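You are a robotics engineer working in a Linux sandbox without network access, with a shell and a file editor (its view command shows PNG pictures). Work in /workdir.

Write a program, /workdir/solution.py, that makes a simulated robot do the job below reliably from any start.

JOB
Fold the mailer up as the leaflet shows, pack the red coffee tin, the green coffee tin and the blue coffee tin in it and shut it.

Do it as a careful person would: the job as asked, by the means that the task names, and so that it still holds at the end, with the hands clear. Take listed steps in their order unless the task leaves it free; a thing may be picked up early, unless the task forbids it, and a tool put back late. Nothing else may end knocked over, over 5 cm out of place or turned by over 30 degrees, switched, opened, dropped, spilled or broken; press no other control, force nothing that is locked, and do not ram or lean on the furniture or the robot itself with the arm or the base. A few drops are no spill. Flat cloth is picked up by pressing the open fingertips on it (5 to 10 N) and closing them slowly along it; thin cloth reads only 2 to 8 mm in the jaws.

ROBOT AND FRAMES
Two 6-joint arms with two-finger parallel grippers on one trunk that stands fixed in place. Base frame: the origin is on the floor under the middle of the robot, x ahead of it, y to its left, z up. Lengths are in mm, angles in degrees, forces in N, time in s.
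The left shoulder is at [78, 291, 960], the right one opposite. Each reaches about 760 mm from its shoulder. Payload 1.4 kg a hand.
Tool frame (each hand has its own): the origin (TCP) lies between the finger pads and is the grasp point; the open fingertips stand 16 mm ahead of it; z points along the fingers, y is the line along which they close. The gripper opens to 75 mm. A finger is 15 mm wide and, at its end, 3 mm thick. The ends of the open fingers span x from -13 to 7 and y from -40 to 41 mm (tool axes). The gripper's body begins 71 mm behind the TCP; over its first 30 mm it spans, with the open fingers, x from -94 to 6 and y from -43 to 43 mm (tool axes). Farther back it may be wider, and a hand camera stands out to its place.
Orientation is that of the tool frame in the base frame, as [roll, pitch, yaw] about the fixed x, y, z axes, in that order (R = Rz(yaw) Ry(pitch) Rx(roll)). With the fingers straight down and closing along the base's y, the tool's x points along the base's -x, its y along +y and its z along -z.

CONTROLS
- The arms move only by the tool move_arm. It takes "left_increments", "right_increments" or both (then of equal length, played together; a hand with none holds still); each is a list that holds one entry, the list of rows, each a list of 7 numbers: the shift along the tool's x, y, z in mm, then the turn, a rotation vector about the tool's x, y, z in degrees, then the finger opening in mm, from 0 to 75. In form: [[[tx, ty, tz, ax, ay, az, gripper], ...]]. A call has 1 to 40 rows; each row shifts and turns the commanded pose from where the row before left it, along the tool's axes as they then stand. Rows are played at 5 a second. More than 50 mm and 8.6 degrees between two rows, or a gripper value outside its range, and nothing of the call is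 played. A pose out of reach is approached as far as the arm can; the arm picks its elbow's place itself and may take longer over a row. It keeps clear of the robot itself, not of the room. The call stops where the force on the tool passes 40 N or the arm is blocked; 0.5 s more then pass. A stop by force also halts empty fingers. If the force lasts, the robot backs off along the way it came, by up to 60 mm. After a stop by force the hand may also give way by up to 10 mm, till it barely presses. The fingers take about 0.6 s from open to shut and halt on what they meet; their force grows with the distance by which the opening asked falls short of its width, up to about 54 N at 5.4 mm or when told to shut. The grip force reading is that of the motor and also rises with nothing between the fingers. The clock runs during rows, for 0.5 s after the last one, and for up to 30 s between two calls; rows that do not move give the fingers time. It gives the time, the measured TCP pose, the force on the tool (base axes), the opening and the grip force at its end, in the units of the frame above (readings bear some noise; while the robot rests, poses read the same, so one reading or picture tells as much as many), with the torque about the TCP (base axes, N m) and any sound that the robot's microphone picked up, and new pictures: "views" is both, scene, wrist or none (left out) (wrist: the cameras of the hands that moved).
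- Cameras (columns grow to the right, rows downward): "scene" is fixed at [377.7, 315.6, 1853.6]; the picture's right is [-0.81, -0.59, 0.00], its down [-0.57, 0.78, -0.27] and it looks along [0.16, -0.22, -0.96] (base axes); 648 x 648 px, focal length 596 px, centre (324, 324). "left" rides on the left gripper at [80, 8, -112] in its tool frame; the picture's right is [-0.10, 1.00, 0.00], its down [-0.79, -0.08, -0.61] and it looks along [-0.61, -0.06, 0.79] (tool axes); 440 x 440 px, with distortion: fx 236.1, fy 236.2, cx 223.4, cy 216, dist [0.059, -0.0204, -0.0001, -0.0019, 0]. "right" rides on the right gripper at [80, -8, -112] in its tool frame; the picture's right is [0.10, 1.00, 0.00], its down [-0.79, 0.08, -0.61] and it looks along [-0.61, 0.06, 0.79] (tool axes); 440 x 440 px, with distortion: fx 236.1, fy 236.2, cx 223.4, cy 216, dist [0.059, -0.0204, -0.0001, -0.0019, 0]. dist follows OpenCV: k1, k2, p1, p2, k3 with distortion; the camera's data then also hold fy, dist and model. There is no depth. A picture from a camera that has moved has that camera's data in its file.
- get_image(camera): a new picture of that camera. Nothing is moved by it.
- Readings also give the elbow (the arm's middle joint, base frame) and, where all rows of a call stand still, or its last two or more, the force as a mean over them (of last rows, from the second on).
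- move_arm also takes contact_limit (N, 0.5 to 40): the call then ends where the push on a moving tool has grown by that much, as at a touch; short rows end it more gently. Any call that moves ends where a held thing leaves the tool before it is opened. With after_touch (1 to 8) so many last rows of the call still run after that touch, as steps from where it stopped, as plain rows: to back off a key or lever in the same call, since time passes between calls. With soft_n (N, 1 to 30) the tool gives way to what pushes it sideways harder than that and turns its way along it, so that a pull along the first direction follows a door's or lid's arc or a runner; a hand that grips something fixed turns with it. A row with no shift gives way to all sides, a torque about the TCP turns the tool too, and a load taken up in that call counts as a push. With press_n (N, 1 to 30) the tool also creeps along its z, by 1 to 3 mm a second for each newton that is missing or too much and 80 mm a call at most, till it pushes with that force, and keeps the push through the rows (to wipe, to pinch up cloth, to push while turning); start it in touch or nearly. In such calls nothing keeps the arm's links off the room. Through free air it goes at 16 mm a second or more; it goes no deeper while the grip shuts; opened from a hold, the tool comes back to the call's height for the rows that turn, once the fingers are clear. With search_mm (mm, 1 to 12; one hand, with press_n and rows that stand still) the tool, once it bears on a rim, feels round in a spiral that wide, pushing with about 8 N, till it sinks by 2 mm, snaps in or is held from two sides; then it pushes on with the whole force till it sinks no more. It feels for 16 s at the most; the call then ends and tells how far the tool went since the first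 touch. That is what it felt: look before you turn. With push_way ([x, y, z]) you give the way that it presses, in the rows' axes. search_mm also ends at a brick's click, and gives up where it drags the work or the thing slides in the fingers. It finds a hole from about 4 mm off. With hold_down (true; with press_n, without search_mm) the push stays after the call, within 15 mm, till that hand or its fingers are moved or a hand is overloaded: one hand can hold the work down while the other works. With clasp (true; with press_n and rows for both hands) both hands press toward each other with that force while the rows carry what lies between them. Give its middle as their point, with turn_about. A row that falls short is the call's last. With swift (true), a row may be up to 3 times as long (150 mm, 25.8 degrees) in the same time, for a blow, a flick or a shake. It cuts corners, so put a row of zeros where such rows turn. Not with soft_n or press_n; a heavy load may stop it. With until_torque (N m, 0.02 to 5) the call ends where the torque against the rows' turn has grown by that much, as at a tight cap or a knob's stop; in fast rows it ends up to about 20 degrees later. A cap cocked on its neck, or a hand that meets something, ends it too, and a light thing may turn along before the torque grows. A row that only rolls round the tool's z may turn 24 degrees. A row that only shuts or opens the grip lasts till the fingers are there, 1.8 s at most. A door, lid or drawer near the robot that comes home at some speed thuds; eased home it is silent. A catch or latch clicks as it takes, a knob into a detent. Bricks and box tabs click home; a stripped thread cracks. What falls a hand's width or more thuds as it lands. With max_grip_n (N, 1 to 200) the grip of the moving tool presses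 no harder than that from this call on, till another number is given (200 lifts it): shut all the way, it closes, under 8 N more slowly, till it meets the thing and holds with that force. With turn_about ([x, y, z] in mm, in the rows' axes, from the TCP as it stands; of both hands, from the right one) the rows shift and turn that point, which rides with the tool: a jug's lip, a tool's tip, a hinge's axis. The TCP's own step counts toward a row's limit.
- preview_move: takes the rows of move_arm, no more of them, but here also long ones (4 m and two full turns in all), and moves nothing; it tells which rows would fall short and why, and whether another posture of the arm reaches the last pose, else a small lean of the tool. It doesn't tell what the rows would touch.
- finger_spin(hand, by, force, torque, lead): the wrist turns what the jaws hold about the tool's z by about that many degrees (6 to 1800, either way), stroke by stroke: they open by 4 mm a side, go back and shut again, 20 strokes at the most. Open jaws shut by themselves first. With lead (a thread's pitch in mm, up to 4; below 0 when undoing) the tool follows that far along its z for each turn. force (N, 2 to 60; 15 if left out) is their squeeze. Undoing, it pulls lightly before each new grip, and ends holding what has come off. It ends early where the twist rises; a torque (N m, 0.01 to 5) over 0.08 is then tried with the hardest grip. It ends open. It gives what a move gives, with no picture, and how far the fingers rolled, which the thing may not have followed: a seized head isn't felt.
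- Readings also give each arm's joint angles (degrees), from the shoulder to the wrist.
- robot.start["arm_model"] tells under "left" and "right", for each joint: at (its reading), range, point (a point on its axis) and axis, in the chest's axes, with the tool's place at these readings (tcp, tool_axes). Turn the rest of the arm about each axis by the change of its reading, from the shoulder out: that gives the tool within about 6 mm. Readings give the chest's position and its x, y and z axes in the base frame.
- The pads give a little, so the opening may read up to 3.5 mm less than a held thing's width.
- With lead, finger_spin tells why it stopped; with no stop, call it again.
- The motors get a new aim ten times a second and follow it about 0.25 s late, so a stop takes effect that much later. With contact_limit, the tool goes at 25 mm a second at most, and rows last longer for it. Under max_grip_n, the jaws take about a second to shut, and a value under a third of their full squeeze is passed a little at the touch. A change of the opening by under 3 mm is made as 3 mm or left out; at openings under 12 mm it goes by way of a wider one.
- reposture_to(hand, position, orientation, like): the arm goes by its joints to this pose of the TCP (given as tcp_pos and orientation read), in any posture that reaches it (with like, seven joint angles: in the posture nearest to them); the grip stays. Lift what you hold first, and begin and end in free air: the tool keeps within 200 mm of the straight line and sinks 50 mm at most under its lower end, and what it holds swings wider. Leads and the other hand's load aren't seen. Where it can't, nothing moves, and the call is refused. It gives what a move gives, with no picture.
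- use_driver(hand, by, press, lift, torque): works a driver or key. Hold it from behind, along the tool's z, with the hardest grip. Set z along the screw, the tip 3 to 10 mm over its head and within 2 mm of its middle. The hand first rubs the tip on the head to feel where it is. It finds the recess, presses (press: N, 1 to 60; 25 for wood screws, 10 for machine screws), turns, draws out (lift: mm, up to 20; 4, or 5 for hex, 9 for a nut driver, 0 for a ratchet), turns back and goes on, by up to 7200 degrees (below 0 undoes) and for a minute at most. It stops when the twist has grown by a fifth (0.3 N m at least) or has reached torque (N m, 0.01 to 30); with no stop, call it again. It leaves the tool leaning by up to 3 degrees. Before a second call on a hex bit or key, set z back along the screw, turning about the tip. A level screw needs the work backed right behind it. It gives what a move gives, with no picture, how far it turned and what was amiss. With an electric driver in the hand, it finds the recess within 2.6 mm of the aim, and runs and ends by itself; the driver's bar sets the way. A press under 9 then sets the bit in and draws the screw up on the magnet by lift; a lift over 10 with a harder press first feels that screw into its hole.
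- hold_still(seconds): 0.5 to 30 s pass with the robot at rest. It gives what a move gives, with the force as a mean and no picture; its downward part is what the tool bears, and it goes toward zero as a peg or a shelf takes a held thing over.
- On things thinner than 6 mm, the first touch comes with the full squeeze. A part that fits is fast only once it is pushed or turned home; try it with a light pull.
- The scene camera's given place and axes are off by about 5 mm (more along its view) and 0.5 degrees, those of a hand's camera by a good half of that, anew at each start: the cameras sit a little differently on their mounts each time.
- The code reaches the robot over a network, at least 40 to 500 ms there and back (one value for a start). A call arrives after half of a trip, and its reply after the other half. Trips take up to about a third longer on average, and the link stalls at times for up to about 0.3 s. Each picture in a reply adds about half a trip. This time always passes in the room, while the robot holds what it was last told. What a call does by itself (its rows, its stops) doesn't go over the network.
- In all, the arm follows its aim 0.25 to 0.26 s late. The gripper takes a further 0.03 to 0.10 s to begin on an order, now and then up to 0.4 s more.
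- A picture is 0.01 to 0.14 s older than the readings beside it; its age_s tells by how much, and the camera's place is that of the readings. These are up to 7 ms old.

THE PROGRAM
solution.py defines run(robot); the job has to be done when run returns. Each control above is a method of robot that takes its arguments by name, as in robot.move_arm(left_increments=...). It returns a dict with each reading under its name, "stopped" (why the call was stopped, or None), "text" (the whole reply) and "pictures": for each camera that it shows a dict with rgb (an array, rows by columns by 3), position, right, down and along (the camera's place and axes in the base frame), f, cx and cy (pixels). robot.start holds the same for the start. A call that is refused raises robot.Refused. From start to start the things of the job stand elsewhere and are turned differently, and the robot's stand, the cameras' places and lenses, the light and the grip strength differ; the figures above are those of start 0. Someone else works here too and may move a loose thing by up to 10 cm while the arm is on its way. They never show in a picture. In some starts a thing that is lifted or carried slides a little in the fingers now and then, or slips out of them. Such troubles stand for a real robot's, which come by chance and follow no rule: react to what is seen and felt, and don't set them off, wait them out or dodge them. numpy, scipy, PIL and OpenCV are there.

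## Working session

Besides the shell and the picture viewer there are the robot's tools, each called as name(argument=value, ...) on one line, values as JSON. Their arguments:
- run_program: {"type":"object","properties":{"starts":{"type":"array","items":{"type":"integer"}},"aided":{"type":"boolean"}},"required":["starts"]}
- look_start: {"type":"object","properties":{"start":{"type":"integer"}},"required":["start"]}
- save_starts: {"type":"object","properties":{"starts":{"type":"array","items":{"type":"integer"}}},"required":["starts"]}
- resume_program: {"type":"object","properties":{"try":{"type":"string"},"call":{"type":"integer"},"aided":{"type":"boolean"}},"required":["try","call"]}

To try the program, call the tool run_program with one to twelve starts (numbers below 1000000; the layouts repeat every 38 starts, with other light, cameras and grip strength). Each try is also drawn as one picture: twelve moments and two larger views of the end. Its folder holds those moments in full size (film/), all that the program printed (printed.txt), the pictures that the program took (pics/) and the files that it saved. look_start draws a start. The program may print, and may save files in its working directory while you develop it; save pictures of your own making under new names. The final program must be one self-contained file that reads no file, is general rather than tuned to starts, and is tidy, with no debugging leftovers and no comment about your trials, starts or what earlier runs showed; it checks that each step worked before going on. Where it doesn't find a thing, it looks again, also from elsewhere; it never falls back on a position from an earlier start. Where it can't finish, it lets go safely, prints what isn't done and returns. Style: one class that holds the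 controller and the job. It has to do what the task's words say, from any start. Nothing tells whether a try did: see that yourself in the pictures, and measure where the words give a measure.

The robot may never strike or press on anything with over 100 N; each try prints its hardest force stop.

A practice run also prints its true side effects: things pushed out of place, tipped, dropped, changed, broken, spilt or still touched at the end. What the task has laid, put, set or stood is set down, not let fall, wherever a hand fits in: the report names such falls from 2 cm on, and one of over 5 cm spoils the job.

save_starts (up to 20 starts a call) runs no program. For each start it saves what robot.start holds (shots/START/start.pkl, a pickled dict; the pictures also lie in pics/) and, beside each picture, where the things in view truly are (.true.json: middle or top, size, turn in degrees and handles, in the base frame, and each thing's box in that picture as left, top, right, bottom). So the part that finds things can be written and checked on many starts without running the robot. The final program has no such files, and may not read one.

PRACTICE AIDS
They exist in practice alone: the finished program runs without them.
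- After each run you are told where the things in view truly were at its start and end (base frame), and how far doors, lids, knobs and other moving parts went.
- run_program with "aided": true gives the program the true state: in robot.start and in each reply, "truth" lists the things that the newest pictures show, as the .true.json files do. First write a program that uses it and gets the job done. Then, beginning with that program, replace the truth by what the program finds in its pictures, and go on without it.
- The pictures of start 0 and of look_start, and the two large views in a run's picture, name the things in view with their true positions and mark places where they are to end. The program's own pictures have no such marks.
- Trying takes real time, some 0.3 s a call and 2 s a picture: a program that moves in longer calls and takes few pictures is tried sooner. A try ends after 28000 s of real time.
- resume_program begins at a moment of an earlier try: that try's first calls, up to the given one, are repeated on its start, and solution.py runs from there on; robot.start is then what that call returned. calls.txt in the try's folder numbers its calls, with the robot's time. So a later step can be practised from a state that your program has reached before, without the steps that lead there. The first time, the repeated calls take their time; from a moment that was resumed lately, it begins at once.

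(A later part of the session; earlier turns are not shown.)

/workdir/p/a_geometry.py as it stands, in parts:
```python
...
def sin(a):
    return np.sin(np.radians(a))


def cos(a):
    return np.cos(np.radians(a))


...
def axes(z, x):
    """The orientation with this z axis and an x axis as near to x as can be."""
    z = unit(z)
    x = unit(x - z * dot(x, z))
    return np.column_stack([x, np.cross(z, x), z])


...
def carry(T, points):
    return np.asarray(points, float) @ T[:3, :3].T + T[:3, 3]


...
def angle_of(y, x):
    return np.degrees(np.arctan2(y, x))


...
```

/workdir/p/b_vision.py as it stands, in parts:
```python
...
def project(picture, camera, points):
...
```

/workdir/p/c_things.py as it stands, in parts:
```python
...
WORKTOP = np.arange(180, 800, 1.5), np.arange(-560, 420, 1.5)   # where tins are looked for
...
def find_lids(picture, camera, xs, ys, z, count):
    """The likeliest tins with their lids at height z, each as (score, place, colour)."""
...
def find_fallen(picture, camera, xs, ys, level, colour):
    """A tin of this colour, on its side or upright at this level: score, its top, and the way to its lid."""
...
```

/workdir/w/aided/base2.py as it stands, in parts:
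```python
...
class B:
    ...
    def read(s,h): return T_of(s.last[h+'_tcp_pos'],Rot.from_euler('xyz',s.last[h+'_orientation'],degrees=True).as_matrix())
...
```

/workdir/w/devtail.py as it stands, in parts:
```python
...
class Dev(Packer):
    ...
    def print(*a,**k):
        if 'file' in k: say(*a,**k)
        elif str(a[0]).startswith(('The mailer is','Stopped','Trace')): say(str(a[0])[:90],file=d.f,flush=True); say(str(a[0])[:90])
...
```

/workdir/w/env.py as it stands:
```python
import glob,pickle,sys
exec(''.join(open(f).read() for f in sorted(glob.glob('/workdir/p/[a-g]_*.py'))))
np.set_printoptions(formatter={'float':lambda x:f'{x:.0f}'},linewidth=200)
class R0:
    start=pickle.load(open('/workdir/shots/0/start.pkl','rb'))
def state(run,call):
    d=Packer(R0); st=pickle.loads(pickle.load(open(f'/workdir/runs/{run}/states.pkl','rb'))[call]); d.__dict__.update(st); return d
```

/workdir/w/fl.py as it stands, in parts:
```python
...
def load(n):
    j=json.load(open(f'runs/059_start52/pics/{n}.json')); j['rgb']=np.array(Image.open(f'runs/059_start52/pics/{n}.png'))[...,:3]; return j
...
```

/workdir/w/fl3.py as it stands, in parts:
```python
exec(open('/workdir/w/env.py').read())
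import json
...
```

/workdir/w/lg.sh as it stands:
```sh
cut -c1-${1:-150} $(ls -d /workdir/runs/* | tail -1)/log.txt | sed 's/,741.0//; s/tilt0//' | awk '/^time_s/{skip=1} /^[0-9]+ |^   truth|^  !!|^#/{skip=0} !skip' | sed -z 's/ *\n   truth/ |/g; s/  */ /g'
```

run_program(starts=[1,7,12,14,19,6], aided=true)

```text
start 1: the program ran to its end; ended at 260 s after 87 calls; force stops 0; side effects: sample red was dropped, not set down; coffee tin was let fall 6 cm into its place; picture: runs/061_start1/film.png
truly, at the start (base frame, mm): mailer middle [360.0, 254.0, 741.0], turned -89.0 degrees; coffee tin middle [510.0, -53.0, 768.0], turned 45.0 degrees; mailer inside top [364.0, 254.0, 743.0], turned -89.0 degrees; coffee tin middle [587.0, -109.0, 768.0], turned 54.0 degrees; coffee tin middle [664.0, -164.0, 768.0], turned 63.0 degrees; mailer right front ear middle [266.0, 118.0, 741.0], turned to -0.0 degrees (shut 90.0, open 0.0); mailer right outer wall middle [363.0, 114.0, 741.0], turned to 0.0 degrees (shut 90.0, open 0.0); mailer front wall middle [263.0, 253.0, 741.0], turned to 0.0 degrees (shut 90.0, open 0.0); mailer right wall top middle [363.0, 79.0, 741.0], turned to 0.0 degrees (shut 90.0, open 0.0); mailer right inner wall middle [364.0, 45.0, 741.0], turned to 0.0 degrees (shut 90.0, open 0.0); mailer right back ear middle [459.0, 121.0, 741.0], turned to 0.0 degrees (shut 90.0, open 0.0); mailer back wall middle [459.0, 256.0, 741.0], turned to -0.0 degrees (shut 90.0, open 0.0); mailer left front ear middle [262.0, 388.0, 741.0], turned to -0.0 degrees (shut 90.0, open 0.0); mailer left outer wall middle [358.0, 394.0, 741.0], turned to 0.0 degrees (shut 90.0, open 0.0); mailer right lid wing middle [558.0, 137.0,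 741.0], turned to 0.0 degrees (shut 90.0, open 0.0); mailer left wall top middle [358.0, 429.0, 741.0], turned to 0.0 degrees (shut 90.0, open 0.0)
truly, at the end (base frame, mm): mailer middle [360.0, 254.0, 741.0], turned -89.0 degrees; coffee tin middle [512.0, -63.0, 768.0], turned 37.0 degrees; mailer inside top [364.0, 254.0, 743.0], turned -89.0 degrees; coffee tin middle [362.0, -135.0, 767.0], turned 119.0 degrees; coffee tin middle [664.0, -164.0, 768.0], turned 63.0 degrees; mailer left front ear middle [262.0, 388.0, 741.0], turned to -0.0 degrees (shut 90.0, open 0.0); mailer left inner wall middle [357.0, 463.0, 741.0], turned to 0.0 degrees (shut 90.0, open 0.0); mailer left wall top middle [358.0, 429.0, 741.0], turned to 0.0 degrees (shut 90.0, open 0.0); mailer left outer wall middle [358.0, 394.0, 741.0], turned to 0.0 degrees (shut 90.0, open 0.0); mailer left back ear middle [455.0, 391.0, 741.0], turned to 0.0 degrees (shut 90.0, open 0.0); mailer front wall middle [263.0, 253.0, 741.0], turned to 0.0 degrees (shut 90.0, open 0.0); mailer back wall middle [459.0, 256.0, 741.0], turned to -0.0 degrees (shut 90.0, open 0.0); mailer left lid wing middle [555.0, 378.0, 741.0], turned to 0.0 degrees (shut 90.0, open 0.0)
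truly, parts that move: mailer right front ear turns from 90 (shut) to 0 (open) degrees: -0 at the start, -0 to -0 on the way, -0 at the end; mailer right outer wall turns from 90 (shut) to 0 (open) degrees: 0 at the start, 0 to 0 on the way, 0 at the end; mailer front wall turns from 90 (shut) to 0 (open) degrees: 0 at the start, 0 to 0 on the way, 0 at the end; mailer right wall top turns from 90 (shut) to 0 (open) degrees: 0 at the start, 0 to 0 on the way, 0 at the end; mailer right inner wall turns from 90 (shut) to 0 (open) degrees: 0 at the start, 0 to 0 on the way, 0 at the end; mailer right back ear turns from 90 (shut) to 0 (open) degrees: 0 at the start, 0 to 0 on the way, 0 at the end; mailer back wall turns from 90 (shut) to 0 (open) degrees: -0 at the start, -0 to -0 on the way, -0 at the end; mailer left front ear turns from 90 (shut) to 0 (open) degrees: -0 at the start, -0 to -0 on the way, -0 at the end

start 7: the program ran to its end; ended at 192 s after 63 calls; force stops 0; side effects: none; picture: runs/061_start7/film.png
truly, at the start (base frame, mm): mailer middle [438.0, 159.0, 741.0], turned -124.0 degrees; coffee tin middle [489.0, -203.0, 768.0], turned -55.0 degrees; mailer inside top [441.0, 157.0, 743.0], turned -124.0 degrees; coffee tin middle [421.0, -269.0, 768.0], turned -46.0 degrees; coffee tin middle [352.0, -335.0, 768.0], turned -37.0 degrees; mailer right front ear middle [283.0, 100.0, 741.0], turned to -0.0 degrees (shut 90.0, open 0.0); mailer right wall top middle [341.0, 13.0, 741.0], turned to 0.0 degrees (shut 90.0, open 0.0); mailer right inner wall middle [322.0, -15.0, 741.0], turned to 0.0 degrees (shut 90.0, open 0.0); mailer right outer wall middle [360.0, 42.0, 741.0], turned to 0.0 degrees (shut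 90.0, open 0.0); mailer front wall middle [356.0, 213.0, 741.0], turned to 0.0 degrees (shut 90.0, open 0.0); mailer right back ear middle [444.0, -7.0, 741.0], turned to 0.0 degrees (shut 90.0, open 0.0); mailer back wall middle [520.0, 105.0, 741.0], turned to -0.0 degrees (shut 90.0, open 0.0); mailer right lid wing middle [534.0, -50.0, 741.0], turned to 0.0 degrees (shut 90.0, open 0.0); sample board middle [421.0, -269.0, 745.0], turned -46.0 degrees; mailer left front ear middle [432.0, 325.0, 741.0], turned to -0.0 degrees (shut 90.0, open 0.0); mailer lid middle [600.0, 51.0, 741.0], turned to 0.0 degrees (shut 90.0, open 0.0)
truly, at the end (base frame, mm): mailer middle [438.0, 159.0, 741.0], turned -124.0 degrees; coffee tin middle [577.0, -254.0, 767.0], turned 36.0 degrees; mailer inside top [441.0, 157.0, 743.0], turned -124.0 degrees; coffee tin middle [421.0, -269.0, 768.0], turned -46.0 degrees; coffee tin middle [352.0, -335.0, 768.0], turned -37.0 degrees; mailer left front ear middle [432.0, 325.0, 741.0], turned to -0.0 degrees (shut 90.0, open 0.0); sample board middle [421.0, -269.0, 745.0], turned -46.0 degrees; mailer front wall middle [356.0, 213.0, 741.0], turned to 0.0 degrees (shut 90.0, open 0.0); mailer left wall top middle [535.0, 305.0, 741.0], turned to 0.0 degrees (shut 90.0, open 0.0); mailer left outer wall middle [515.0, 276.0, 741.0], turned to 0.0 degrees (shut 90.0, open 0.0); mailer left inner wall middle [554.0, 333.0, 741.0], turned to 0.0 degrees (shut 90.0, open 0.0)
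truly, parts that move: mailer right front ear turns from 90 (shut) to 0 (open) degrees: -0 at the start, -0 to -0 on the way, -0 at the end; mailer right wall top turns from 90 (shut) to 0 (open) degrees: 0 at the start, 0 to 0 on the way, 0 at the end; mailer right inner wall turns from 90 (shut) to 0 (open) degrees: 0 at the start, 0 to 0 on the way, 0 at the end; mailer right outer wall turns from 90 (shut) to 0 (open) degrees: 0 at the start, 0 to 0 on the way, 0 at the end; mailer front wall turns from 90 (shut) to 0 (open) degrees: 0 at the start, 0 to 0 on the way, 0 at the end; mailer right back ear turns from 90 (shut) to 0 (open) degrees: 0 at the start, 0 to 0 on the way, 0 at the end; mailer back wall turns from 90 (shut) to 0 (open) degrees: -0 at the start, -0 to -0 on the way, -0 at the end; mailer right lid wing turns from 90 (shut) to 0 (open) degrees: 0 at the start, 0 to 0 on the way, 0 at the end

start 12: the program ran to its end; ended at 320 s after 106 calls; force stops 0; side effects: none; picture: runs/061_start12/film.png
truly, at the start (base frame, mm): mailer middle [311.0, 134.0, 741.0], turned -116.0 degrees; coffee tin middle [443.0, -227.0, 768.0], turned 83.0 degrees; mailer inside top [314.0, 132.0, 743.0], turned -116.0 degrees; coffee tin middle [538.0, -223.0, 768.0], turned 92.0 degrees; coffee tin middle [633.0, -220.0, 768.0], turned 101.0 degrees; mailer back wall middle [399.0, 91.0, 741.0], turned to -0.0 degrees (shut 90.0, open 0.0); mailer right outer wall middle [250.0, 8.0, 741.0], turned to 0.0 degrees (shut 90.0, open 0.0); mailer front wall middle [223.0, 177.0, 741.0], turned to 0.0 degrees (shut 90.0, open 0.0); mailer right back ear middle [339.0, -30.0, 741.0], turned to 0.0 degrees (shut 90.0, open 0.0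); mailer right wall top middle [234.0, -23.0, 741.0], turned to 0.0 degrees (shut 90.0, open 0.0); mailer left outer wall middle [372.0, 260.0, 741.0], turned to 0.0 degrees (shut 90.0, open 0.0); mailer lid middle [486.0, 49.0, 741.0], turned to 0.0 degrees (shut 90.0, open 0.0); mailer left back ear middle [457.0, 213.0, 741.0], turned to 0.0 degrees (shut 90.0, open 0.0); mailer right inner wall middle [220.0, -54.0, 741.0], turned to 0.0 degrees (shut 90.0, open 0.0); mailer left front ear middle [283.0, 297.0, 741.0], turned to -0.0 degrees (shut 90.0, open 0.0); mailer right lid wing middle [435.0, -60.0, 741.0], turned to 0.0 degrees (shut 90.0, open 0.0)
truly, at the end (base frame, mm): mailer middle [311.0, 134.0, 741.0], turned -116.0 degrees; coffee tin middle [345.0, -201.0, 767.0], turned 105.0 degrees; mailer inside top [314.0, 132.0, 743.0], turned -116.0 degrees; coffee tin middle [538.0, -223.0, 768.0], turned 92.0 degrees; coffee tin middle [633.0, -220.0, 768.0], turned 101.0 degrees; mailer left front ear middle [283.0, 297.0, 741.0], turned to -0.0 degrees (shut 90.0, open 0.0); mailer left inner wall middle [402.0, 322.0, 741.0], turned to 0.0 degrees (shut 90.0, open 0.0); mailer left outer wall middle [372.0, 260.0, 741.0], turned to 0.0 degrees (shut 90.0, open 0.0); mailer front wall middle [223.0, 177.0, 741.0], turned to 0.0 degrees (shut 90.0, open 0.0)
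truly, parts that move: mailer back wall turns from 90 (shut) to 0 (open) degrees: -0 at the start, -0 to -0 on the way, -0 at the end; mailer right outer wall turns from 90 (shut) to 0 (open) degrees: 0 at the start, 0 to 0 on the way, 0 at the end; mailer front wall turns from 90 (shut) to 0 (open) degrees: 0 at the start, 0 to 0 on the way, 0 at the end; mailer right back ear turns from 90 (shut) to 0 (open) degrees: 0 at the start, 0 to 0 on the way, 0 at the end; mailer right wall top turns from 90 (shut) to 0 (open) degrees: 0 at the start, 0 to 0 on the way, 0 at the end; mailer left outer wall turns from 90 (shut) to 0 (open) degrees: 0 at the start, 0 to 0 on the way, 0 at the end; mailer lid turns from 90 (shut) to 0 (open) degrees: 0 at the start, 0 to 0 on the way, 0 at the end; mailer left back ear turns from 90 (shut) to 0 (open) degrees: 0 at the start, 0 to 0 on the way, 0 at the end

start 14: the program ran to its end; ended at 201 s after 69 calls; force stops 0; side effects: none; picture: runs/061_start14/film.png
truly, at the start (base frame, mm): mailer middle [353.0, 66.0, 741.0], turned -102.0 degrees; coffee tin middle [488.0, -280.0, 768.0], turned 64.0 degrees; mailer inside top [357.0, 65.0, 743.0], turned -102.0 degrees; coffee tin middle [579.0, -307.0, 768.0], turned 73.0 degrees; coffee tin middle [670.0, -334.0, 768.0], turned 82.0 degrees; mailer front wall middle [258.0, 86.0, 741.0], turned to 0.0 degrees (shut 90.0, open 0.0); mailer right front ear middle [231.0, -46.0, 741.0], turned to -0.0 degrees (shut 90.0, open 0.0); mailer right outer wall middle [324.0, -71.0, 741.0], turned to 0.0 degrees (shut 90.0, open 0.0); mailer right wall top middle [317.0, -106.0, 741.0], turned to 0.0 degrees (shut 90.0, open 0.0); mailer right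 inner wall middle [310.0, -139.0, 741.0], turned to 0.0 degrees (shut 90.0, open 0.0); mailer back wall middle [449.0, 45.0, 741.0], turned to -0.0 degrees (shut 90.0, open 0.0); mailer right back ear middle [420.0, -86.0, 741.0], turned to 0.0 degrees (shut 90.0, open 0.0); mailer left front ear middle [286.0, 217.0, 741.0], turned to -0.0 degrees (shut 90.0, open 0.0); mailer left outer wall middle [382.0, 202.0, 741.0], turned to 0.0 degrees (shut 90.0, open 0.0); mailer left wall top middle [389.0, 237.0, 741.0], turned to 0.0 degrees (shut 90.0, open 0.0); mailer left back ear middle [476.0, 177.0, 741.0], turned to 0.0 degrees (shut 90.0, open 0.0)
truly, at the end (base frame, mm): mailer middle [353.0, 66.0, 741.0], turned -102.0 degrees; coffee tin middle [333.0, -329.0, 767.0], turned 5.0 degrees; mailer inside top [357.0, 65.0, 743.0], turned -102.0 degrees; coffee tin middle [579.0, -307.0, 768.0], turned 73.0 degrees; coffee tin middle [670.0, -334.0, 768.0], turned 82.0 degrees; mailer left inner wall middle [396.0, 270.0, 741.0], turned to 0.0 degrees (shut 90.0, open 0.0); mailer left front ear middle [286.0, 217.0, 741.0], turned to -0.0 degrees (shut 90.0, open 0.0); mailer left wall top middle [389.0, 237.0, 741.0], turned to 0.0 degrees (shut 90.0, open 0.0); mailer left outer wall middle [382.0, 202.0, 741.0], turned to 0.0 degrees (shut 90.0, open 0.0); mailer right inner wall middle [310.0, -139.0, 741.0], turned to 0.0 degrees (shut 90.0, open 0.0)
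truly, parts that move: mailer front wall turns from 90 (shut) to 0 (open) degrees: 0 at the start, 0 to 0 on the way, 0 at the end; mailer right front ear turns from 90 (shut) to 0 (open) degrees: -0 at the start, -0 to -0 on the way, -0 at the end; mailer right outer wall turns from 90 (shut) to 0 (open) degrees: 0 at the start, 0 to 0 on the way, 0 at the end; mailer right wall top turns from 90 (shut) to 0 (open) degrees: 0 at the start, 0 to 0 on the way, 0 at the end; mailer right inner wall turns from 90 (shut) to 0 (open) degrees: 0 at the start, 0 to 0 on the way, 0 at the end; mailer back wall turns from 90 (shut) to 0 (open) degrees: -0 at the start, -0 to -0 on the way, -0 at the end; mailer right back ear turns from 90 (shut) to 0 (open) degrees: 0 at the start, 0 to 0 on the way, 0 at the end; mailer left front ear turns from 90 (shut) to 0 (open) degrees: -0 at the start, -0 to -0 on the way, -0 at the end

start 19: the program ran to its end; ended at 177 s after 63 calls; force stops 0; side effects: none; picture: runs/061_start19/film.png
truly, at the start (base frame, mm): mailer middle [373.0, 115.0, 741.0], turned -81.0 degrees; coffee tin middle [678.0, -323.0, 768.0], turned -126.0 degrees; mailer inside top [377.0, 116.0, 743.0], turned -81.0 degrees; coffee tin middle [593.0, -279.0, 768.0], turned -117.0 degrees; coffee tin middle [509.0, -236.0, 768.0], turned -108.0 degrees; mailer front wall middle [276.0, 100.0, 741.0], turned to 0.0 degrees (shut 90.0, open 0.0); mailer right front ear middle [299.0, -33.0, 741.0], turned to -0.0 degrees (shut 90.0, open 0.0); mailer right outer wall middle [395.0, -23.0, 741.0], turned to 0.0 degrees (shut 90.0, open 0.0); mailer left front ear middle [256.0, 233.0, 741.0], turned to -0.0 degrees (shut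 90.0, open 0.0); mailer back wall middle [470.0, 131.0, 741.0], turned to -0.0 degrees (shut 90.0, open 0.0); mailer left outer wall middle [350.0, 253.0, 741.0], turned to 0.0 degrees (shut 90.0, open 0.0); mailer right wall top middle [401.0, -57.0, 741.0], turned to 0.0 degrees (shut 90.0, open 0.0); mailer left wall top middle [345.0, 288.0, 741.0], turned to 0.0 degrees (shut 90.0, open 0.0); mailer right back ear middle [490.0, -2.0, 741.0], turned to 0.0 degrees (shut 90.0, open 0.0); mailer left back ear middle [447.0, 264.0, 741.0], turned to 0.0 degrees (shut 90.0, open 0.0); mailer right inner wall middle [406.0, -91.0, 741.0], turned to 0.0 degrees (shut 90.0, open 0.0)
truly, at the end (base frame, mm): mailer middle [373.0, 115.0, 741.0], turned -81.0 degrees; coffee tin middle [353.0, -240.0, 767.0], turned -159.0 degrees; mailer inside top [377.0, 116.0, 743.0], turned -81.0 degrees; coffee tin middle [593.0, -279.0, 768.0], turned -117.0 degrees; coffee tin middle [509.0, -236.0, 768.0], turned -108.0 degrees; mailer left inner wall middle [339.0, 322.0, 741.0], turned to 0.0 degrees (shut 90.0, open 0.0); mailer left wall top middle [345.0, 288.0, 741.0], turned to 0.0 degrees (shut 90.0, open 0.0); mailer left front ear middle [256.0, 233.0, 741.0], turned to -0.0 degrees (shut 90.0, open 0.0); mailer left outer wall middle [350.0, 253.0, 741.0], turned to 0.0 degrees (shut 90.0, open 0.0); mailer left back ear middle [447.0, 264.0, 741.0], turned to 0.0 degrees (shut 90.0, open 0.0)
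truly, parts that move: mailer front wall turns from 90 (shut) to 0 (open) degrees: 0 at the start, 0 to 0 on the way, 0 at the end; mailer right front ear turns from 90 (shut) to 0 (open) degrees: -0 at the start, -0 to -0 on the way, -0 at the end; mailer right outer wall turns from 90 (shut) to 0 (open) degrees: 0 at the start, 0 to 0 on the way, 0 at the end; mailer left front ear turns from 90 (shut) to 0 (open) degrees: -0 at the start, -0 to -0 on the way, -0 at the end; mailer back wall turns from 90 (shut) to 0 (open) degrees: -0 at the start, -0 to -0 on the way, -0 at the end; mailer left outer wall turns from 90 (shut) to 0 (open) degrees: 0 at the start, 0 to 0 on the way, 0 at the end; mailer right wall top turns from 90 (shut) to 0 (open) degrees: 0 at the start, 0 to 0 on the way, 0 at the end; mailer left wall top turns from 90 (shut) to 0 (open) degrees: 0 at the start, 0 to 0 on the way, 0 at the end

start 6: the program ran to its end; ended at 216 s after 71 calls; force stops 0; side effects: none; picture: runs/061_start6/film.png
truly, at the start (base frame, mm): mailer middle [370.0, 161.0, 741.0], turned -94.0 degrees; coffee tin middle [244.0, -334.0, 768.0], turned 118.0 degrees; mailer inside top [374.0, 161.0, 743.0], turned -94.0 degrees; coffee tin middle [320.0, -277.0, 768.0], turned 127.0 degrees; coffee tin middle [395.0, -220.0, 768.0], turned 136.0 degrees; mailer front wall middle [273.0, 168.0, 741.0], turned to 0.0 degrees (shut 90.0, open 0.0); mailer right front ear middle [264.0, 34.0, 741.0], turned to -0.0 degrees (shut 90.0, open 0.0); mailer right outer wall middle [360.0, 22.0, 741.0], turned to 0.0 degrees (shut 90.0, open 0.0); mailer right wall top middle [358.0, -13.0, 741.0], turned to 0.0 degrees (shut 90.0, open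 0.0); mailer right inner wall middle [355.0, -47.0, 741.0], turned to 0.0 degrees (shut 90.0, open 0.0); mailer back wall middle [468.0, 154.0, 741.0], turned to -0.0 degrees (shut 90.0, open 0.0); mailer right back ear middle [457.0, 20.0, 741.0], turned to 0.0 degrees (shut 90.0, open 0.0); mailer left front ear middle [283.0, 303.0, 741.0], turned to -0.0 degrees (shut 90.0, open 0.0); mailer left outer wall middle [380.0, 301.0, 741.0], turned to 0.0 degrees (shut 90.0, open 0.0); sample board middle [320.0, -277.0, 745.0], turned 127.0 degrees; mailer left wall top middle [383.0, 336.0, 741.0], turned to 0.0 degrees (shut 90.0, open 0.0)
truly, at the end (base frame, mm): mailer middle [370.0, 161.0, 741.0], turned -94.0 degrees; coffee tin middle [737.0, -427.0, 767.0], turned 169.0 degrees; mailer inside top [374.0, 161.0, 743.0], turned -94.0 degrees; coffee tin middle [317.0, -278.0, 768.0], turned 123.0 degrees; coffee tin middle [399.0, -218.0, 768.0], turned 128.0 degrees; mailer left inner wall middle [385.0, 370.0, 741.0], turned to 0.0 degrees (shut 90.0, open 0.0); mailer left front ear middle [283.0, 303.0, 741.0], turned to -0.0 degrees (shut 90.0, open 0.0); sample board middle [320.0, -277.0, 745.0], turned 127.0 degrees; mailer left wall top middle [383.0, 336.0, 741.0], turned to 0.0 degrees (shut 90.0, open 0.0); mailer left outer wall middle [380.0, 301.0, 741.0], turned to 0.0 degrees (shut 90.0, open 0.0); mailer left back ear middle [476.0, 289.0, 741.0], turned to 0.0 degrees (shut 90.0, open 0.0); mailer front wall middle [273.0, 168.0, 741.0], turned to 0.0 degrees (shut 90.0, open 0.0)
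truly, parts that move: mailer front wall turns from 90 (shut) to 0 (open) degrees: 0 at the start, 0 to 0 on the way, 0 at the end; mailer right front ear turns from 90 (shut) to 0 (open) degrees: -0 at the start, -0 to -0 on the way, -0 at the end; mailer right outer wall turns from 90 (shut) to 0 (open) degrees: 0 at the start, 0 to 0 on the way, 0 at the end; mailer right wall top turns from 90 (shut) to 0 (open) degrees: 0 at the start, 0 to 0 on the way, 0 at the end; mailer right inner wall turns from 90 (shut) to 0 (open) degrees: 0 at the start, 0 to 0 on the way, 0 at the end; mailer back wall turns from 90 (shut) to 0 (open) degrees: -0 at the start, -0 to -0 on the way, -0 at the end; mailer right back ear turns from 90 (shut) to 0 (open) degrees: 0 at the start, 0 to 0 on the way, 0 at the end; mailer left front ear turns from 90 (shut) to 0 (open) degrees: -0 at the start, -0 to -0 on the way, -0 at the end
```

```bash
cd /workdir; for s in 1 7 12 6; do echo "--- $s"; grep -v -E "^# (arms|gauge|tins|[0-9]+ look)|let_go|pack:(1[0-9]|2[0-9]) .* w(75|68)" runs/061_start$s/log.txt | sed 's/array//g; s/| @.*//' | cut -c1-190 | head -32; done
```

```text
--- 1
== lay red
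  tin seen [500 -54 787] off [-12 -1.0 0.0] lid [0.0 -0.0 1.0] true [4.5 6.5 -19] 0
 42 pack:13 r [311 147 24] e [-0.5 0.5 -0.2] F [0.3 -0.5 1.3] w54  
  !! check: stopped in row 7 (right hand): the held thing left the tool; the commanded pose is now the measured one
 43 pack:18 r [311 147 103] e [0.0 0.0 0.0] F [0.5 -2.2 0.8] w39  
  !! ['stopped in row 7 (right hand): the held thing left the tool; the commanded pose is now the measured one']
  failed stopped in row 7 (right hand): the held thing left the tool; the commanded pose is now the measured one
#   tins {'red': ([502, -54, 787]), 'blue': ([654, -154, 787]), 'green': ([580, -101, 787])} {} [(([319, 147, 28]), 0), (([367, 221, 28]), 0), (([423, 297, 28]), 0)]
== lay green
  tin seen [576 -108 787] off [-4.0 -7.0 0.0] lid [0.0 -0.0 1.0] true [4.9 4.9 -19] 0
 50 pack:12 r [367 223 25] e [-1.4 -0.6 1.1] F [-0.3 0.3 1.2] w74  
 51 pack:13 r [366 223 24] e [-2.2 -0.4 0.2] F [0.0 -0.2 0.5] w54  
 52 pack:18 r [368 222 99] e [-0.6 -1.5 -4.7] F [-0.3 -0.5 -1.3] w54  
 54 pack:21 r [599 15 27] e [0.0 -1.2 -1.3] F [-0.3 0.4 0.9] w54  
 55 pack:22 r [599 15 27] e [-0.1 -1.3 3.9] F [-0.4 -0.2 5.3] w54  
#   tins {'red': ([502, -54, 787]), 'blue': ([654, -154, 787])} {} [(([319, 147, 28]), 0), (([580, 24, 27]), 89), (([423, 297, 28]), 0)]
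== right green
  tin seen [383 -326 777] off [-7.0 -9.0 -18] lid [-0.0 0.0 1.0] true [6.6 4.8 -10.0] 89
 64 pack:13 r [585 15 12] e [-0.0 0.2 0.3] F [-0.2 -0.2 0.4] w53  
 65 pack:18 r [585 16 92] e [-0.3 0.8 0.4] F [0.0 1.2 -2.8] w53  
 67 pack:21 r [302 -10 16] e [0.3 -1.5 0.9] F [0.1 -0.4 0.3] w53  
 68 pack:22 r [302 -9.1 13] e [0.8 -0.6 2.1] F [1.4 -1.5 3.8] w53  
#   tins {'red': ([502, -54, 787]), 'blue': ([654, -154, 787])} {} [(([320, 147, 28]), 0), (([297, -2.8, 27]), 89), (([423, 297, 28]), 0)]
== right green
  tin seen [352 -41 795] off [-5.0 -4.0 0.0] lid [0.7 0.7 -0.0] true [4.2 3.0 -28] 89
 77 pack:13 r [301 -8.0 30] e [-1.2 0.9 0.1] F [-0.0 -0.1 1.1] w52  
 78 pack:18 r [302 -8.4 108] e [-0.1 0.4 -1.3] F [-0.3 0.8 -1.1] w52  
 80 pack:21 r [393 -12 27] e [1.3 -1.2 11] F [0.2 0.3 22] w52  
 81 pack:22 r [394 -14 24] e [2.6 -3.3 13] F [-0.8 0.6 26] w52  
#   tins {'red': ([502, -54, 787]), 'blue': ([654, -154, 787])} {} [(([320, 147, 28]), 0), (([389, -4.4, 27]), 89), (([423, 297, 28]), 0)]
# end 87 pack
--- 7
== lay red
  tin seen [484 -209 787] off [-5.0 -12 0.0] lid [0.0 0.0 1.0] true [5.5 3.3 -19] 0
 41 pack:13 r [272 246 24] e [0.4 -0.8 0.2] F [0.0 -0.2 0.1] w54  
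 42 pack:18 r [273 245 103] e [1.7 -2.4 -0.8] F [-1.2 -0.1 -2.5] w54  
 44 pack:21 r [287 346 29] e [-0.0 -0.8 0.2] F [-0.4 -1.1 0.7] w54  
 45 pack:22 r [287 346 24] e [-0.3 -1.2 0.9] F [0.7 -0.3 0.2] w54  
#   tins {'red': ([574, -254, 777]), 'blue': ([351, -330, 787]), 'green': ([418, -268, 787])} {} [(([265, 346, 27]), 89), (([364, 225, 28]), 0), (([458, 205, 28]), 0)]
== right red
  !! check: there is no room to set the tin down
  failed there is no room to set the tin down
#   tins {'red': ([574, -256, 777]), 'blue': ([351, -332, 787]), 'green': ([418, -268, 787])} {} [(([265, 346, 27]), 89), (([364, 225, 28]), 0), (([458, 205, 28]), 0)]
== right red
  !! check: there is no room to set the tin down
  failed there is no room to set the tin down
#   tins {'red': ([574, -254, 777]), 'blue': ([351, -332, 787]), 'green': ([418, -268, 787])} {} [(([265, 346, 27]), 89), (([364, 225, 28]), 0), (([458, 205, 28]), 0)]
# end 63 pack
--- 12
  !! check: out of reach
 23 travel:2 r [12 117 147] e [0.0 0.0 0.0] F [4.5 -1.4 -1.4] w75  
  !! ['right hand out of reach, approached as far as the arm can: row 8 (row 8: the arm would meet the other arm; short by 8.0 mm and 2.0 degrees)']
  !! check: out of reach
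 28 travel:2 r [62 147 113] e [0.0 0.0 0.0] F [0.4 0.1 0.9] w75  
  !! ['right hand out of reach, approached as far as the arm can: row 28 (row 28: the arm would meet the other arm; short by 28.0 mm and 5.0 degrees)']
  !! check: out of reach
 33 travel:2 r [115 185 181] e [0.0 0.0 0.0] F [3.3 -2.4 -0.3] w75  
  !! ['right hand out of reach, approached as far as the arm can: row 28 (row 28: the arm would meet the other arm; short by 20.0 mm and 4.0 degrees)']
  !! check: out of reach
 40 travel:2 r [0.0 58 175] e [0.0 0.0 0.0] F [2.2 -0.5 0.1] w75  
  !! ['right hand out of reach, approached as far as the arm can: row 10 (row 10: the arm would meet the other arm; short by 32.0 mm and 2.0 degrees)']
  !! check: out of reach
 45 travel:2 r [51 101 177] e [0.0 0.0 0.0] F [0.4 -0.0 1.0] w75  
  !! ['right hand out of reach, approached as far as the arm can: row 39 (row 39: the arm would meet the other arm; short by 7.0 mm and 0.0 degrees)']
  !! check: out of reach
 51 travel:2 r [118 -32 112] e [0.0 0.0 0.0] F [0.3 0.5 -0.9] w75  
  !! ['right hand out of reach, approached as far as the arm can: row 3 (row 3: the arm would meet the other arm; short by 18.0 mm and 7.0 degrees)']
== lay red
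  tin seen [439 -240 787] off [-17 0.0 0.0] lid [-0.0 0.0 1.0] true [1.6 3.9 -19] 0
 72 pack:13 r [278 280 23] e [-1.1 0.8 -0.5] F [1.2 -1.0 0.1] w53  
 73 pack:18 r [278 279 102] e [-0.7 0.7 -2.2] F [1.6 -1.3 -0.7] w53  
 75 pack:21 r [280 183 28] e [1.0 -0.9 0.1] F [-0.3 0.2 1.2] w53  
 76 pack:22 r [281 183 22] e [1.2 -0.8 -1.4] F [0.0 -0.9 1.4] w53  
#   tins {'blue': ([627, -230, 787]), 'green': ([530, -227, 787])} {} [(([286, 177, 27]), 89), (([221, 360, 28]), 0), (([177, 445, 28]), 0)]
== right red
  !! check: the red tin is not where it was
  failed the red tin is not where it was
#   tins {'blue': ([627, -230, 787]), 'green': ([530, -227, 787])} {} [(([286, 177, 27]), 89), (([221, 360, 28]), 0), (([177, 445, 28]), 0)]
== right red
  !! check: the red tin is not where it was
  failed the red tin is not where it was
--- 6
  !! check: out of reach
 11 travel:2 l [-106 -118 158] e [0.0 0.0 0.0] F [0.3 0.0 -0.2] w75  
  !! ["left hand out of reach, approached as far as the arm can: row 8 (row 8: the arm would meet the robot's body; short by 4.0 mm and 2.0 degrees)"]
== lay red
  tin seen [234 -340 787] off [-12 -19 0.0] lid [0.0 0.0 1.0] true [9.0 2.7 -19] 0
 46 pack:13 r [503 -108 25] e [-0.6 -0.5 0.8] F [-0.0 -0.3 -0.1] w54  
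 47 pack:18 r [504 -107 102] e [0.8 0.6 -2.3] F [-0.6 0.8 -1.2] w54  
  !! check: stopped in row 12 (right hand): the held thing left the tool; the commanded pose is now the measured one
 48 travel:2 r [367 90 130] e [0.0 0.0 0.0] F [0.5 0.1 -0.1] w31  
  !! ['stopped in row 12 (right hand): the held thing left the tool; the commanded pose is now the measured one']
  failed stopped in row 12 (right hand): the held thing left the tool; the commanded pose is now the measured one
#   tins {'blue': ([399, -220, 787]), 'green': ([316, -278, 787])} {} [(([555, 405, 27]), 89), (([442, -22, 28]), 0), (([376, 55, 28]), 0)]
== right red
  tin seen [725 -445 795] off [-5.0 -19 0.0] lid [-0.5 -0.9 -0.0] true [7.7 15 -28] 89
 55 pack:12 r [572 406 34] e [1.6 -1.0 1.5] F [0.2 0.8 0.9] w74  
 56 pack:13 r [571 408 33] e [0.2 0.5 0.6] F [0.6 2.5 0.3] w37  
  !! check: the red tin was missed
  failed the red tin was missed
#   tins {'red': ([725, -445, 795]), 'blue': ([399, -220, 787]), 'green': ([316, -278, 787])} {} [(([560, 408, 27]), 89), (([442, -22, 28]), 0), (([376, 55, 28]), 0)]
== right red
  tin seen [724 -448 777] off [-1.0 -3.0 -18] lid [-0.0 -0.0 1.0] true [12 13 -10] 89
 65 pack:13 r [574 404 12] e [-0.7 -2.6 -2.7] F [0.0 0.7 -0.0] w37  
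  !! check: the red tin was missed
  failed the red tin was missed
#   tins {'red': ([724, -448, 777]), 'blue': ([399, -220, 787]), 'green': ([315, -278, 787])} {} [(([561, 407, 27]), 89), (([442, -22, 28]), 0), (([376, 55, 28]), 0)]
# end 71 pack
```

```bash
cd /workdir; cat > w/fl4.py <<'EOF'
exec(open('/workdir/w/env.py').read())
tiles=[]
for f in sorted(sum((glob.glob(f'runs/{r}*/sights.pkl') for r in sys.argv[1:]),[])):
    for n,p,cam,was,level,c,tt,g in pickle.load(open(f,'rb')):
        t=min(tt,key=lambda t:norm(carry(g,t['centre'])-was)); tc=carry(g,t['centre']); level=10*(t['centre'][2]-(27.5 if t['tilt']>45 else 18.5)>745)
        xs,ys=was[:2,None]+np.arange(-62,62.1,1)
        (score,place,_),=find_lids(p,cam,xs,ys,level+37,1); o,top,lid=find_fallen(p,cam,xs,ys,level,c)
        print(f[5:16],n,c[0],'tilt',t['tilt'],f'lids {score:.2f}',place-tc[:2],f'fallen {o:.2f}',(top-tc)[:2],'U' if lid[2]>.5 else round(angle_of(lid[1],lid[0])))
        if t['tilt']>45:
            im=p['rgb'].copy(); half=27.5 if lid[2]<.5 else 18.5; mid=top-half*Z; ring=np.array([(cos(a),sin(a),0) for a in range(0,360,15)])@axes(lid,X+Z).T
            for e,col in ((-18.5,(0,255,255)),(18.5,(255,0,255))):
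                for u in project(p,cam,mid+e*lid+27.5*ring): cv2.circle(im,tuple(int(round(v)) for v in u),1,col,-1)
            u=project(p,cam,tc).astype(int); im=np.pad(im,((110,110),(110,110),(0,0)))[u[1]:u[1]+220,u[0]:u[0]+220].copy(); cv2.putText(im,f'{f[14:16]} {n}',(2,12),0,.45,(255,255,255)); tiles.append(im)
tiles+=[tiles[0]*0]*(-len(tiles)%6)
cv2.imwrite('w/m.png',np.vstack([np.hstack(tiles[i:i+6]) for i in range(0,len(tiles),6)])[...,::-1])
EOF
python3 w/fl4.py 061
```

```text
061_start1/ 40 r tilt 0 lids 1.12 [-5 -6] fallen 0.47 [-9 -7] U
061_start1/ 49 g tilt 0 lids 1.10 [-5 -5] fallen 0.47 [-7 -9] U
061_start1/ 62 g tilt 89 lids 1.00 [-7 -5] fallen 0.75 [-5 -4] 18
061_start1/ 75 g tilt 89 lids 0.93 [-4 -6] fallen 0.77 [-4 -3] 48
061_start12 70 r tilt 0 lids 1.26 [-2 -4] fallen 0.67 [-3 -2] U
061_start12 87 r tilt 89 lids 0.32 [69 -330] fallen -0.31 [94 -331] 66Traceback (most recent call last):
  File "/workdir/w/fl4.py", line 13, in <module>
    u=project(p,cam,tc).astype(int); im=np.pad(im,((110,110),(110,110),(0,0)))[u[1]:u[1]+220,u[0]:u[0]+220].copy(); cv2.putText(im,f'{f[14:16]} {n}',(2,12),0,.45,(255,255,255)); tiles.append(im)
                                                                                                                    ~~~~~~~~~~~^^^^^^^^^^^^^^^^^^^^^^^^^^^^^^^^^^^^^^^^^^^^^^^^^
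cv2.error: OpenCV(4.12.0) :-1: error: (-5:Bad argument) in function 'putText'
> Overload resolution failed:
>  - Layout of the output array img is incompatible with cv::Mat
>  - Expected Ptr<cv::UMat> for argument 'img'
```

View /workdir/w/m.png

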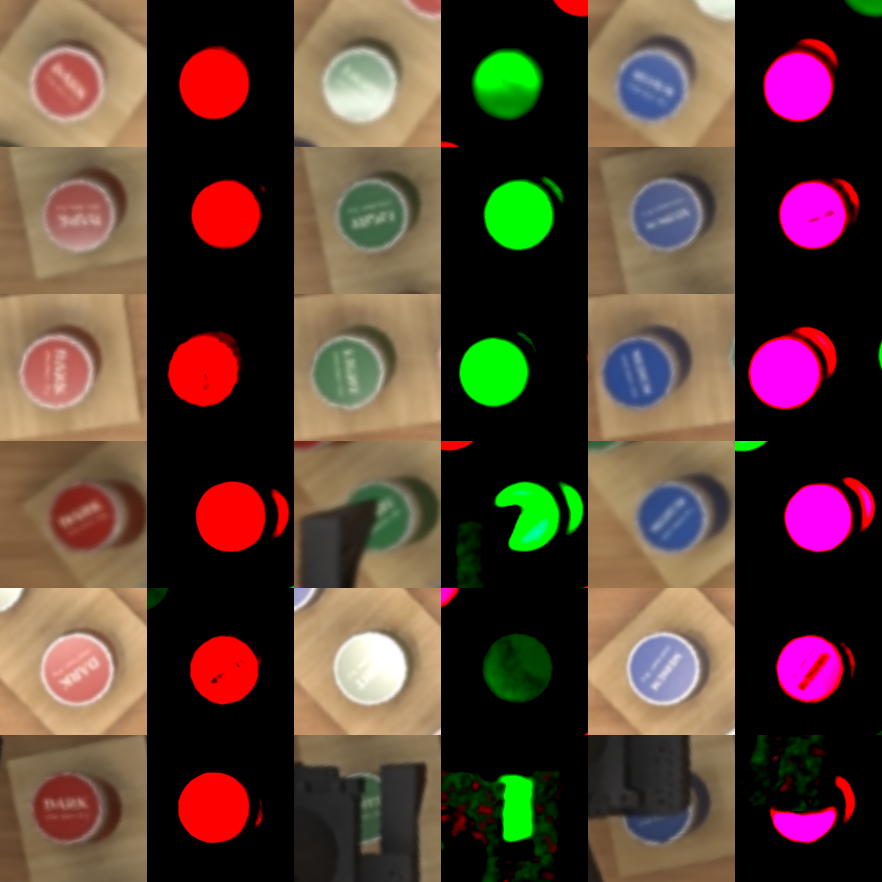

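```bash
cd /workdir; cat > w/fl4.py <<'EOF'
exec(open('/workdir/w/env.py').read())
tiles=[]
def tile(p,cam,top,lid,label,zoom=1):
    im=cv2.resize(p['rgb'],None,fx=zoom,fy=zoom,interpolation=cv2.INTER_CUBIC); half=27.5 if lid[2]<.5 else 18.5; mid=top-half*Z; ring=np.array([(cos(a),sin(a),0) for a in range(0,360,15)])@axes(lid,X+Z).T
    for e,col in ((-18.5,(0,255,255)),(18.5,(255,0,255))):
        for u in (project(p,cam,mid+e*lid+27.5*ring)+.5)*zoom: cv2.circle(im,tuple(int(v) for v in u),1,col,-1)
    u=np.clip(project(p,cam,mid)*zoom,0,len(im)).astype(int); im=np.ascontiguousarray(np.pad(im,((80,80),(80,80),(0,0)))[u[1]:u[1]+160,u[0]:u[0]+160]); cv2.putText(im,label,(2,12),0,.45,(255,255,255)); tiles.append(im)
ups=[]
for f in sorted(sum((glob.glob(f'runs/{r}*/sights.pkl') for r in sys.argv[1:]),[])):
    for n,p,cam,was,level,c,tt,g in pickle.load(open(f,'rb')):
        if not tt: continue
        t=min(tt,key=lambda t:norm(carry(g,t['centre'])-was)); tc=carry(g,t['centre']); level=10*(t['centre'][2]-(27.5 if t['tilt']>45 else 18.5)>745)
        if norm((tc-was)[:2])>60: continue
        xs,ys=was[:2,None]+np.arange(-62,62.1,1)
        (score,place,_),=find_lids(p,cam,xs,ys,level+37,1); o,top,lid=find_fallen(p,cam,xs,ys,level,c)
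        if t['tilt']>45 or lid[2]<.5:
            print(f[5:16],n,c[0],'tilt',t['tilt'],f'lids {score:.2f} fallen {o:.2f}',(top-tc)[:2],'U' if lid[2]>.5 else round(angle_of(lid[1],lid[0]))); tile(p,cam,top,lid,f'{f[14:16]} {n}')
        else: ups.append(f'{score:.2f}/{o:.2f}')
    try: sc=pickle.load(open(f.replace('sights','scenes'),'rb'))
    except OSError: continue
    last=None
    for n,p,cam,c,tt,g in sc:
        for t in tt:
            if t['tilt']>45 and t['centre']!=last:
                last=t['centre']; tc=carry(g,t['centre']); o,top,lid=find_fallen(p,cam,*WORKTOP,10*(t['centre'][2]>772),c)
                print(f[5:16],n,c[0],f'   scene {o:.2f}',(top-tc)[:2],'U' if lid[2]>.5 else round(angle_of(lid[1],lid[0]))); tile(p,cam,top if norm((top-tc)[:2])<50 else tc+27*Z,lid,f'S {f[14:16]} {n}',3)
print(*ups)
tiles+=[tiles[0]*0]*(-len(tiles)%8)
cv2.imwrite('w/m.png',np.vstack([np.hstack(tiles[i:i+8]) for i in range(0,len(tiles),8)])[...,::-1])
EOF
python3 w/fl4.py 061
```

```text
061_start1/ 62 g tilt 89 lids 1.00 fallen 0.75 [-5 -4] 18
061_start1/ 75 g tilt 89 lids 0.93 fallen 0.77 [-4 -3] 48
061_start1/ 61 g    scene 0.72 [1 3] 18
061_start1/ 74 g    scene 0.73 [-0 2] 42
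061_start1/ 87 g    scene 0.69 [1 2] 36
061_start12 86 r    scene 0.29 [14 -288] -30
061_start14 52 r tilt 89 lids 0.92 fallen 0.72 [-2 -3] -102
061_start14 61 r tilt 89 lids 0.90 fallen 0.71 [-1 -3] -90
061_start14 51 r    scene 0.74 [-1 5] -96
061_start14 60 r    scene 0.75 [-0 4] -90
061_start14 69 r    scene 0.75 [-1 4] -84
061_start19 51 r    scene 0.77 [-1 2] -66
061_start6/ 54 r tilt 89 lids 0.77 fallen 0.32 [-8 -15] -120
061_start6/ 63 r tilt 89 lids 0.76 fallen 0.34 [-20 -13] U
061_start6/ 53 r    scene 0.74 [-3 4] -108
061_start6/ 62 r    scene 0.73 [-2 5] -96
061_start6/ 71 r    scene 0.73 [-2 5] -96
061_start7/ 51 r    scene 0.68 [-4 4] 126
1.12/0.47 1.10/0.47 1.26/0.67 1.01/0.51 1.07/0.39 1.26/0.58 1.16/0.54
```

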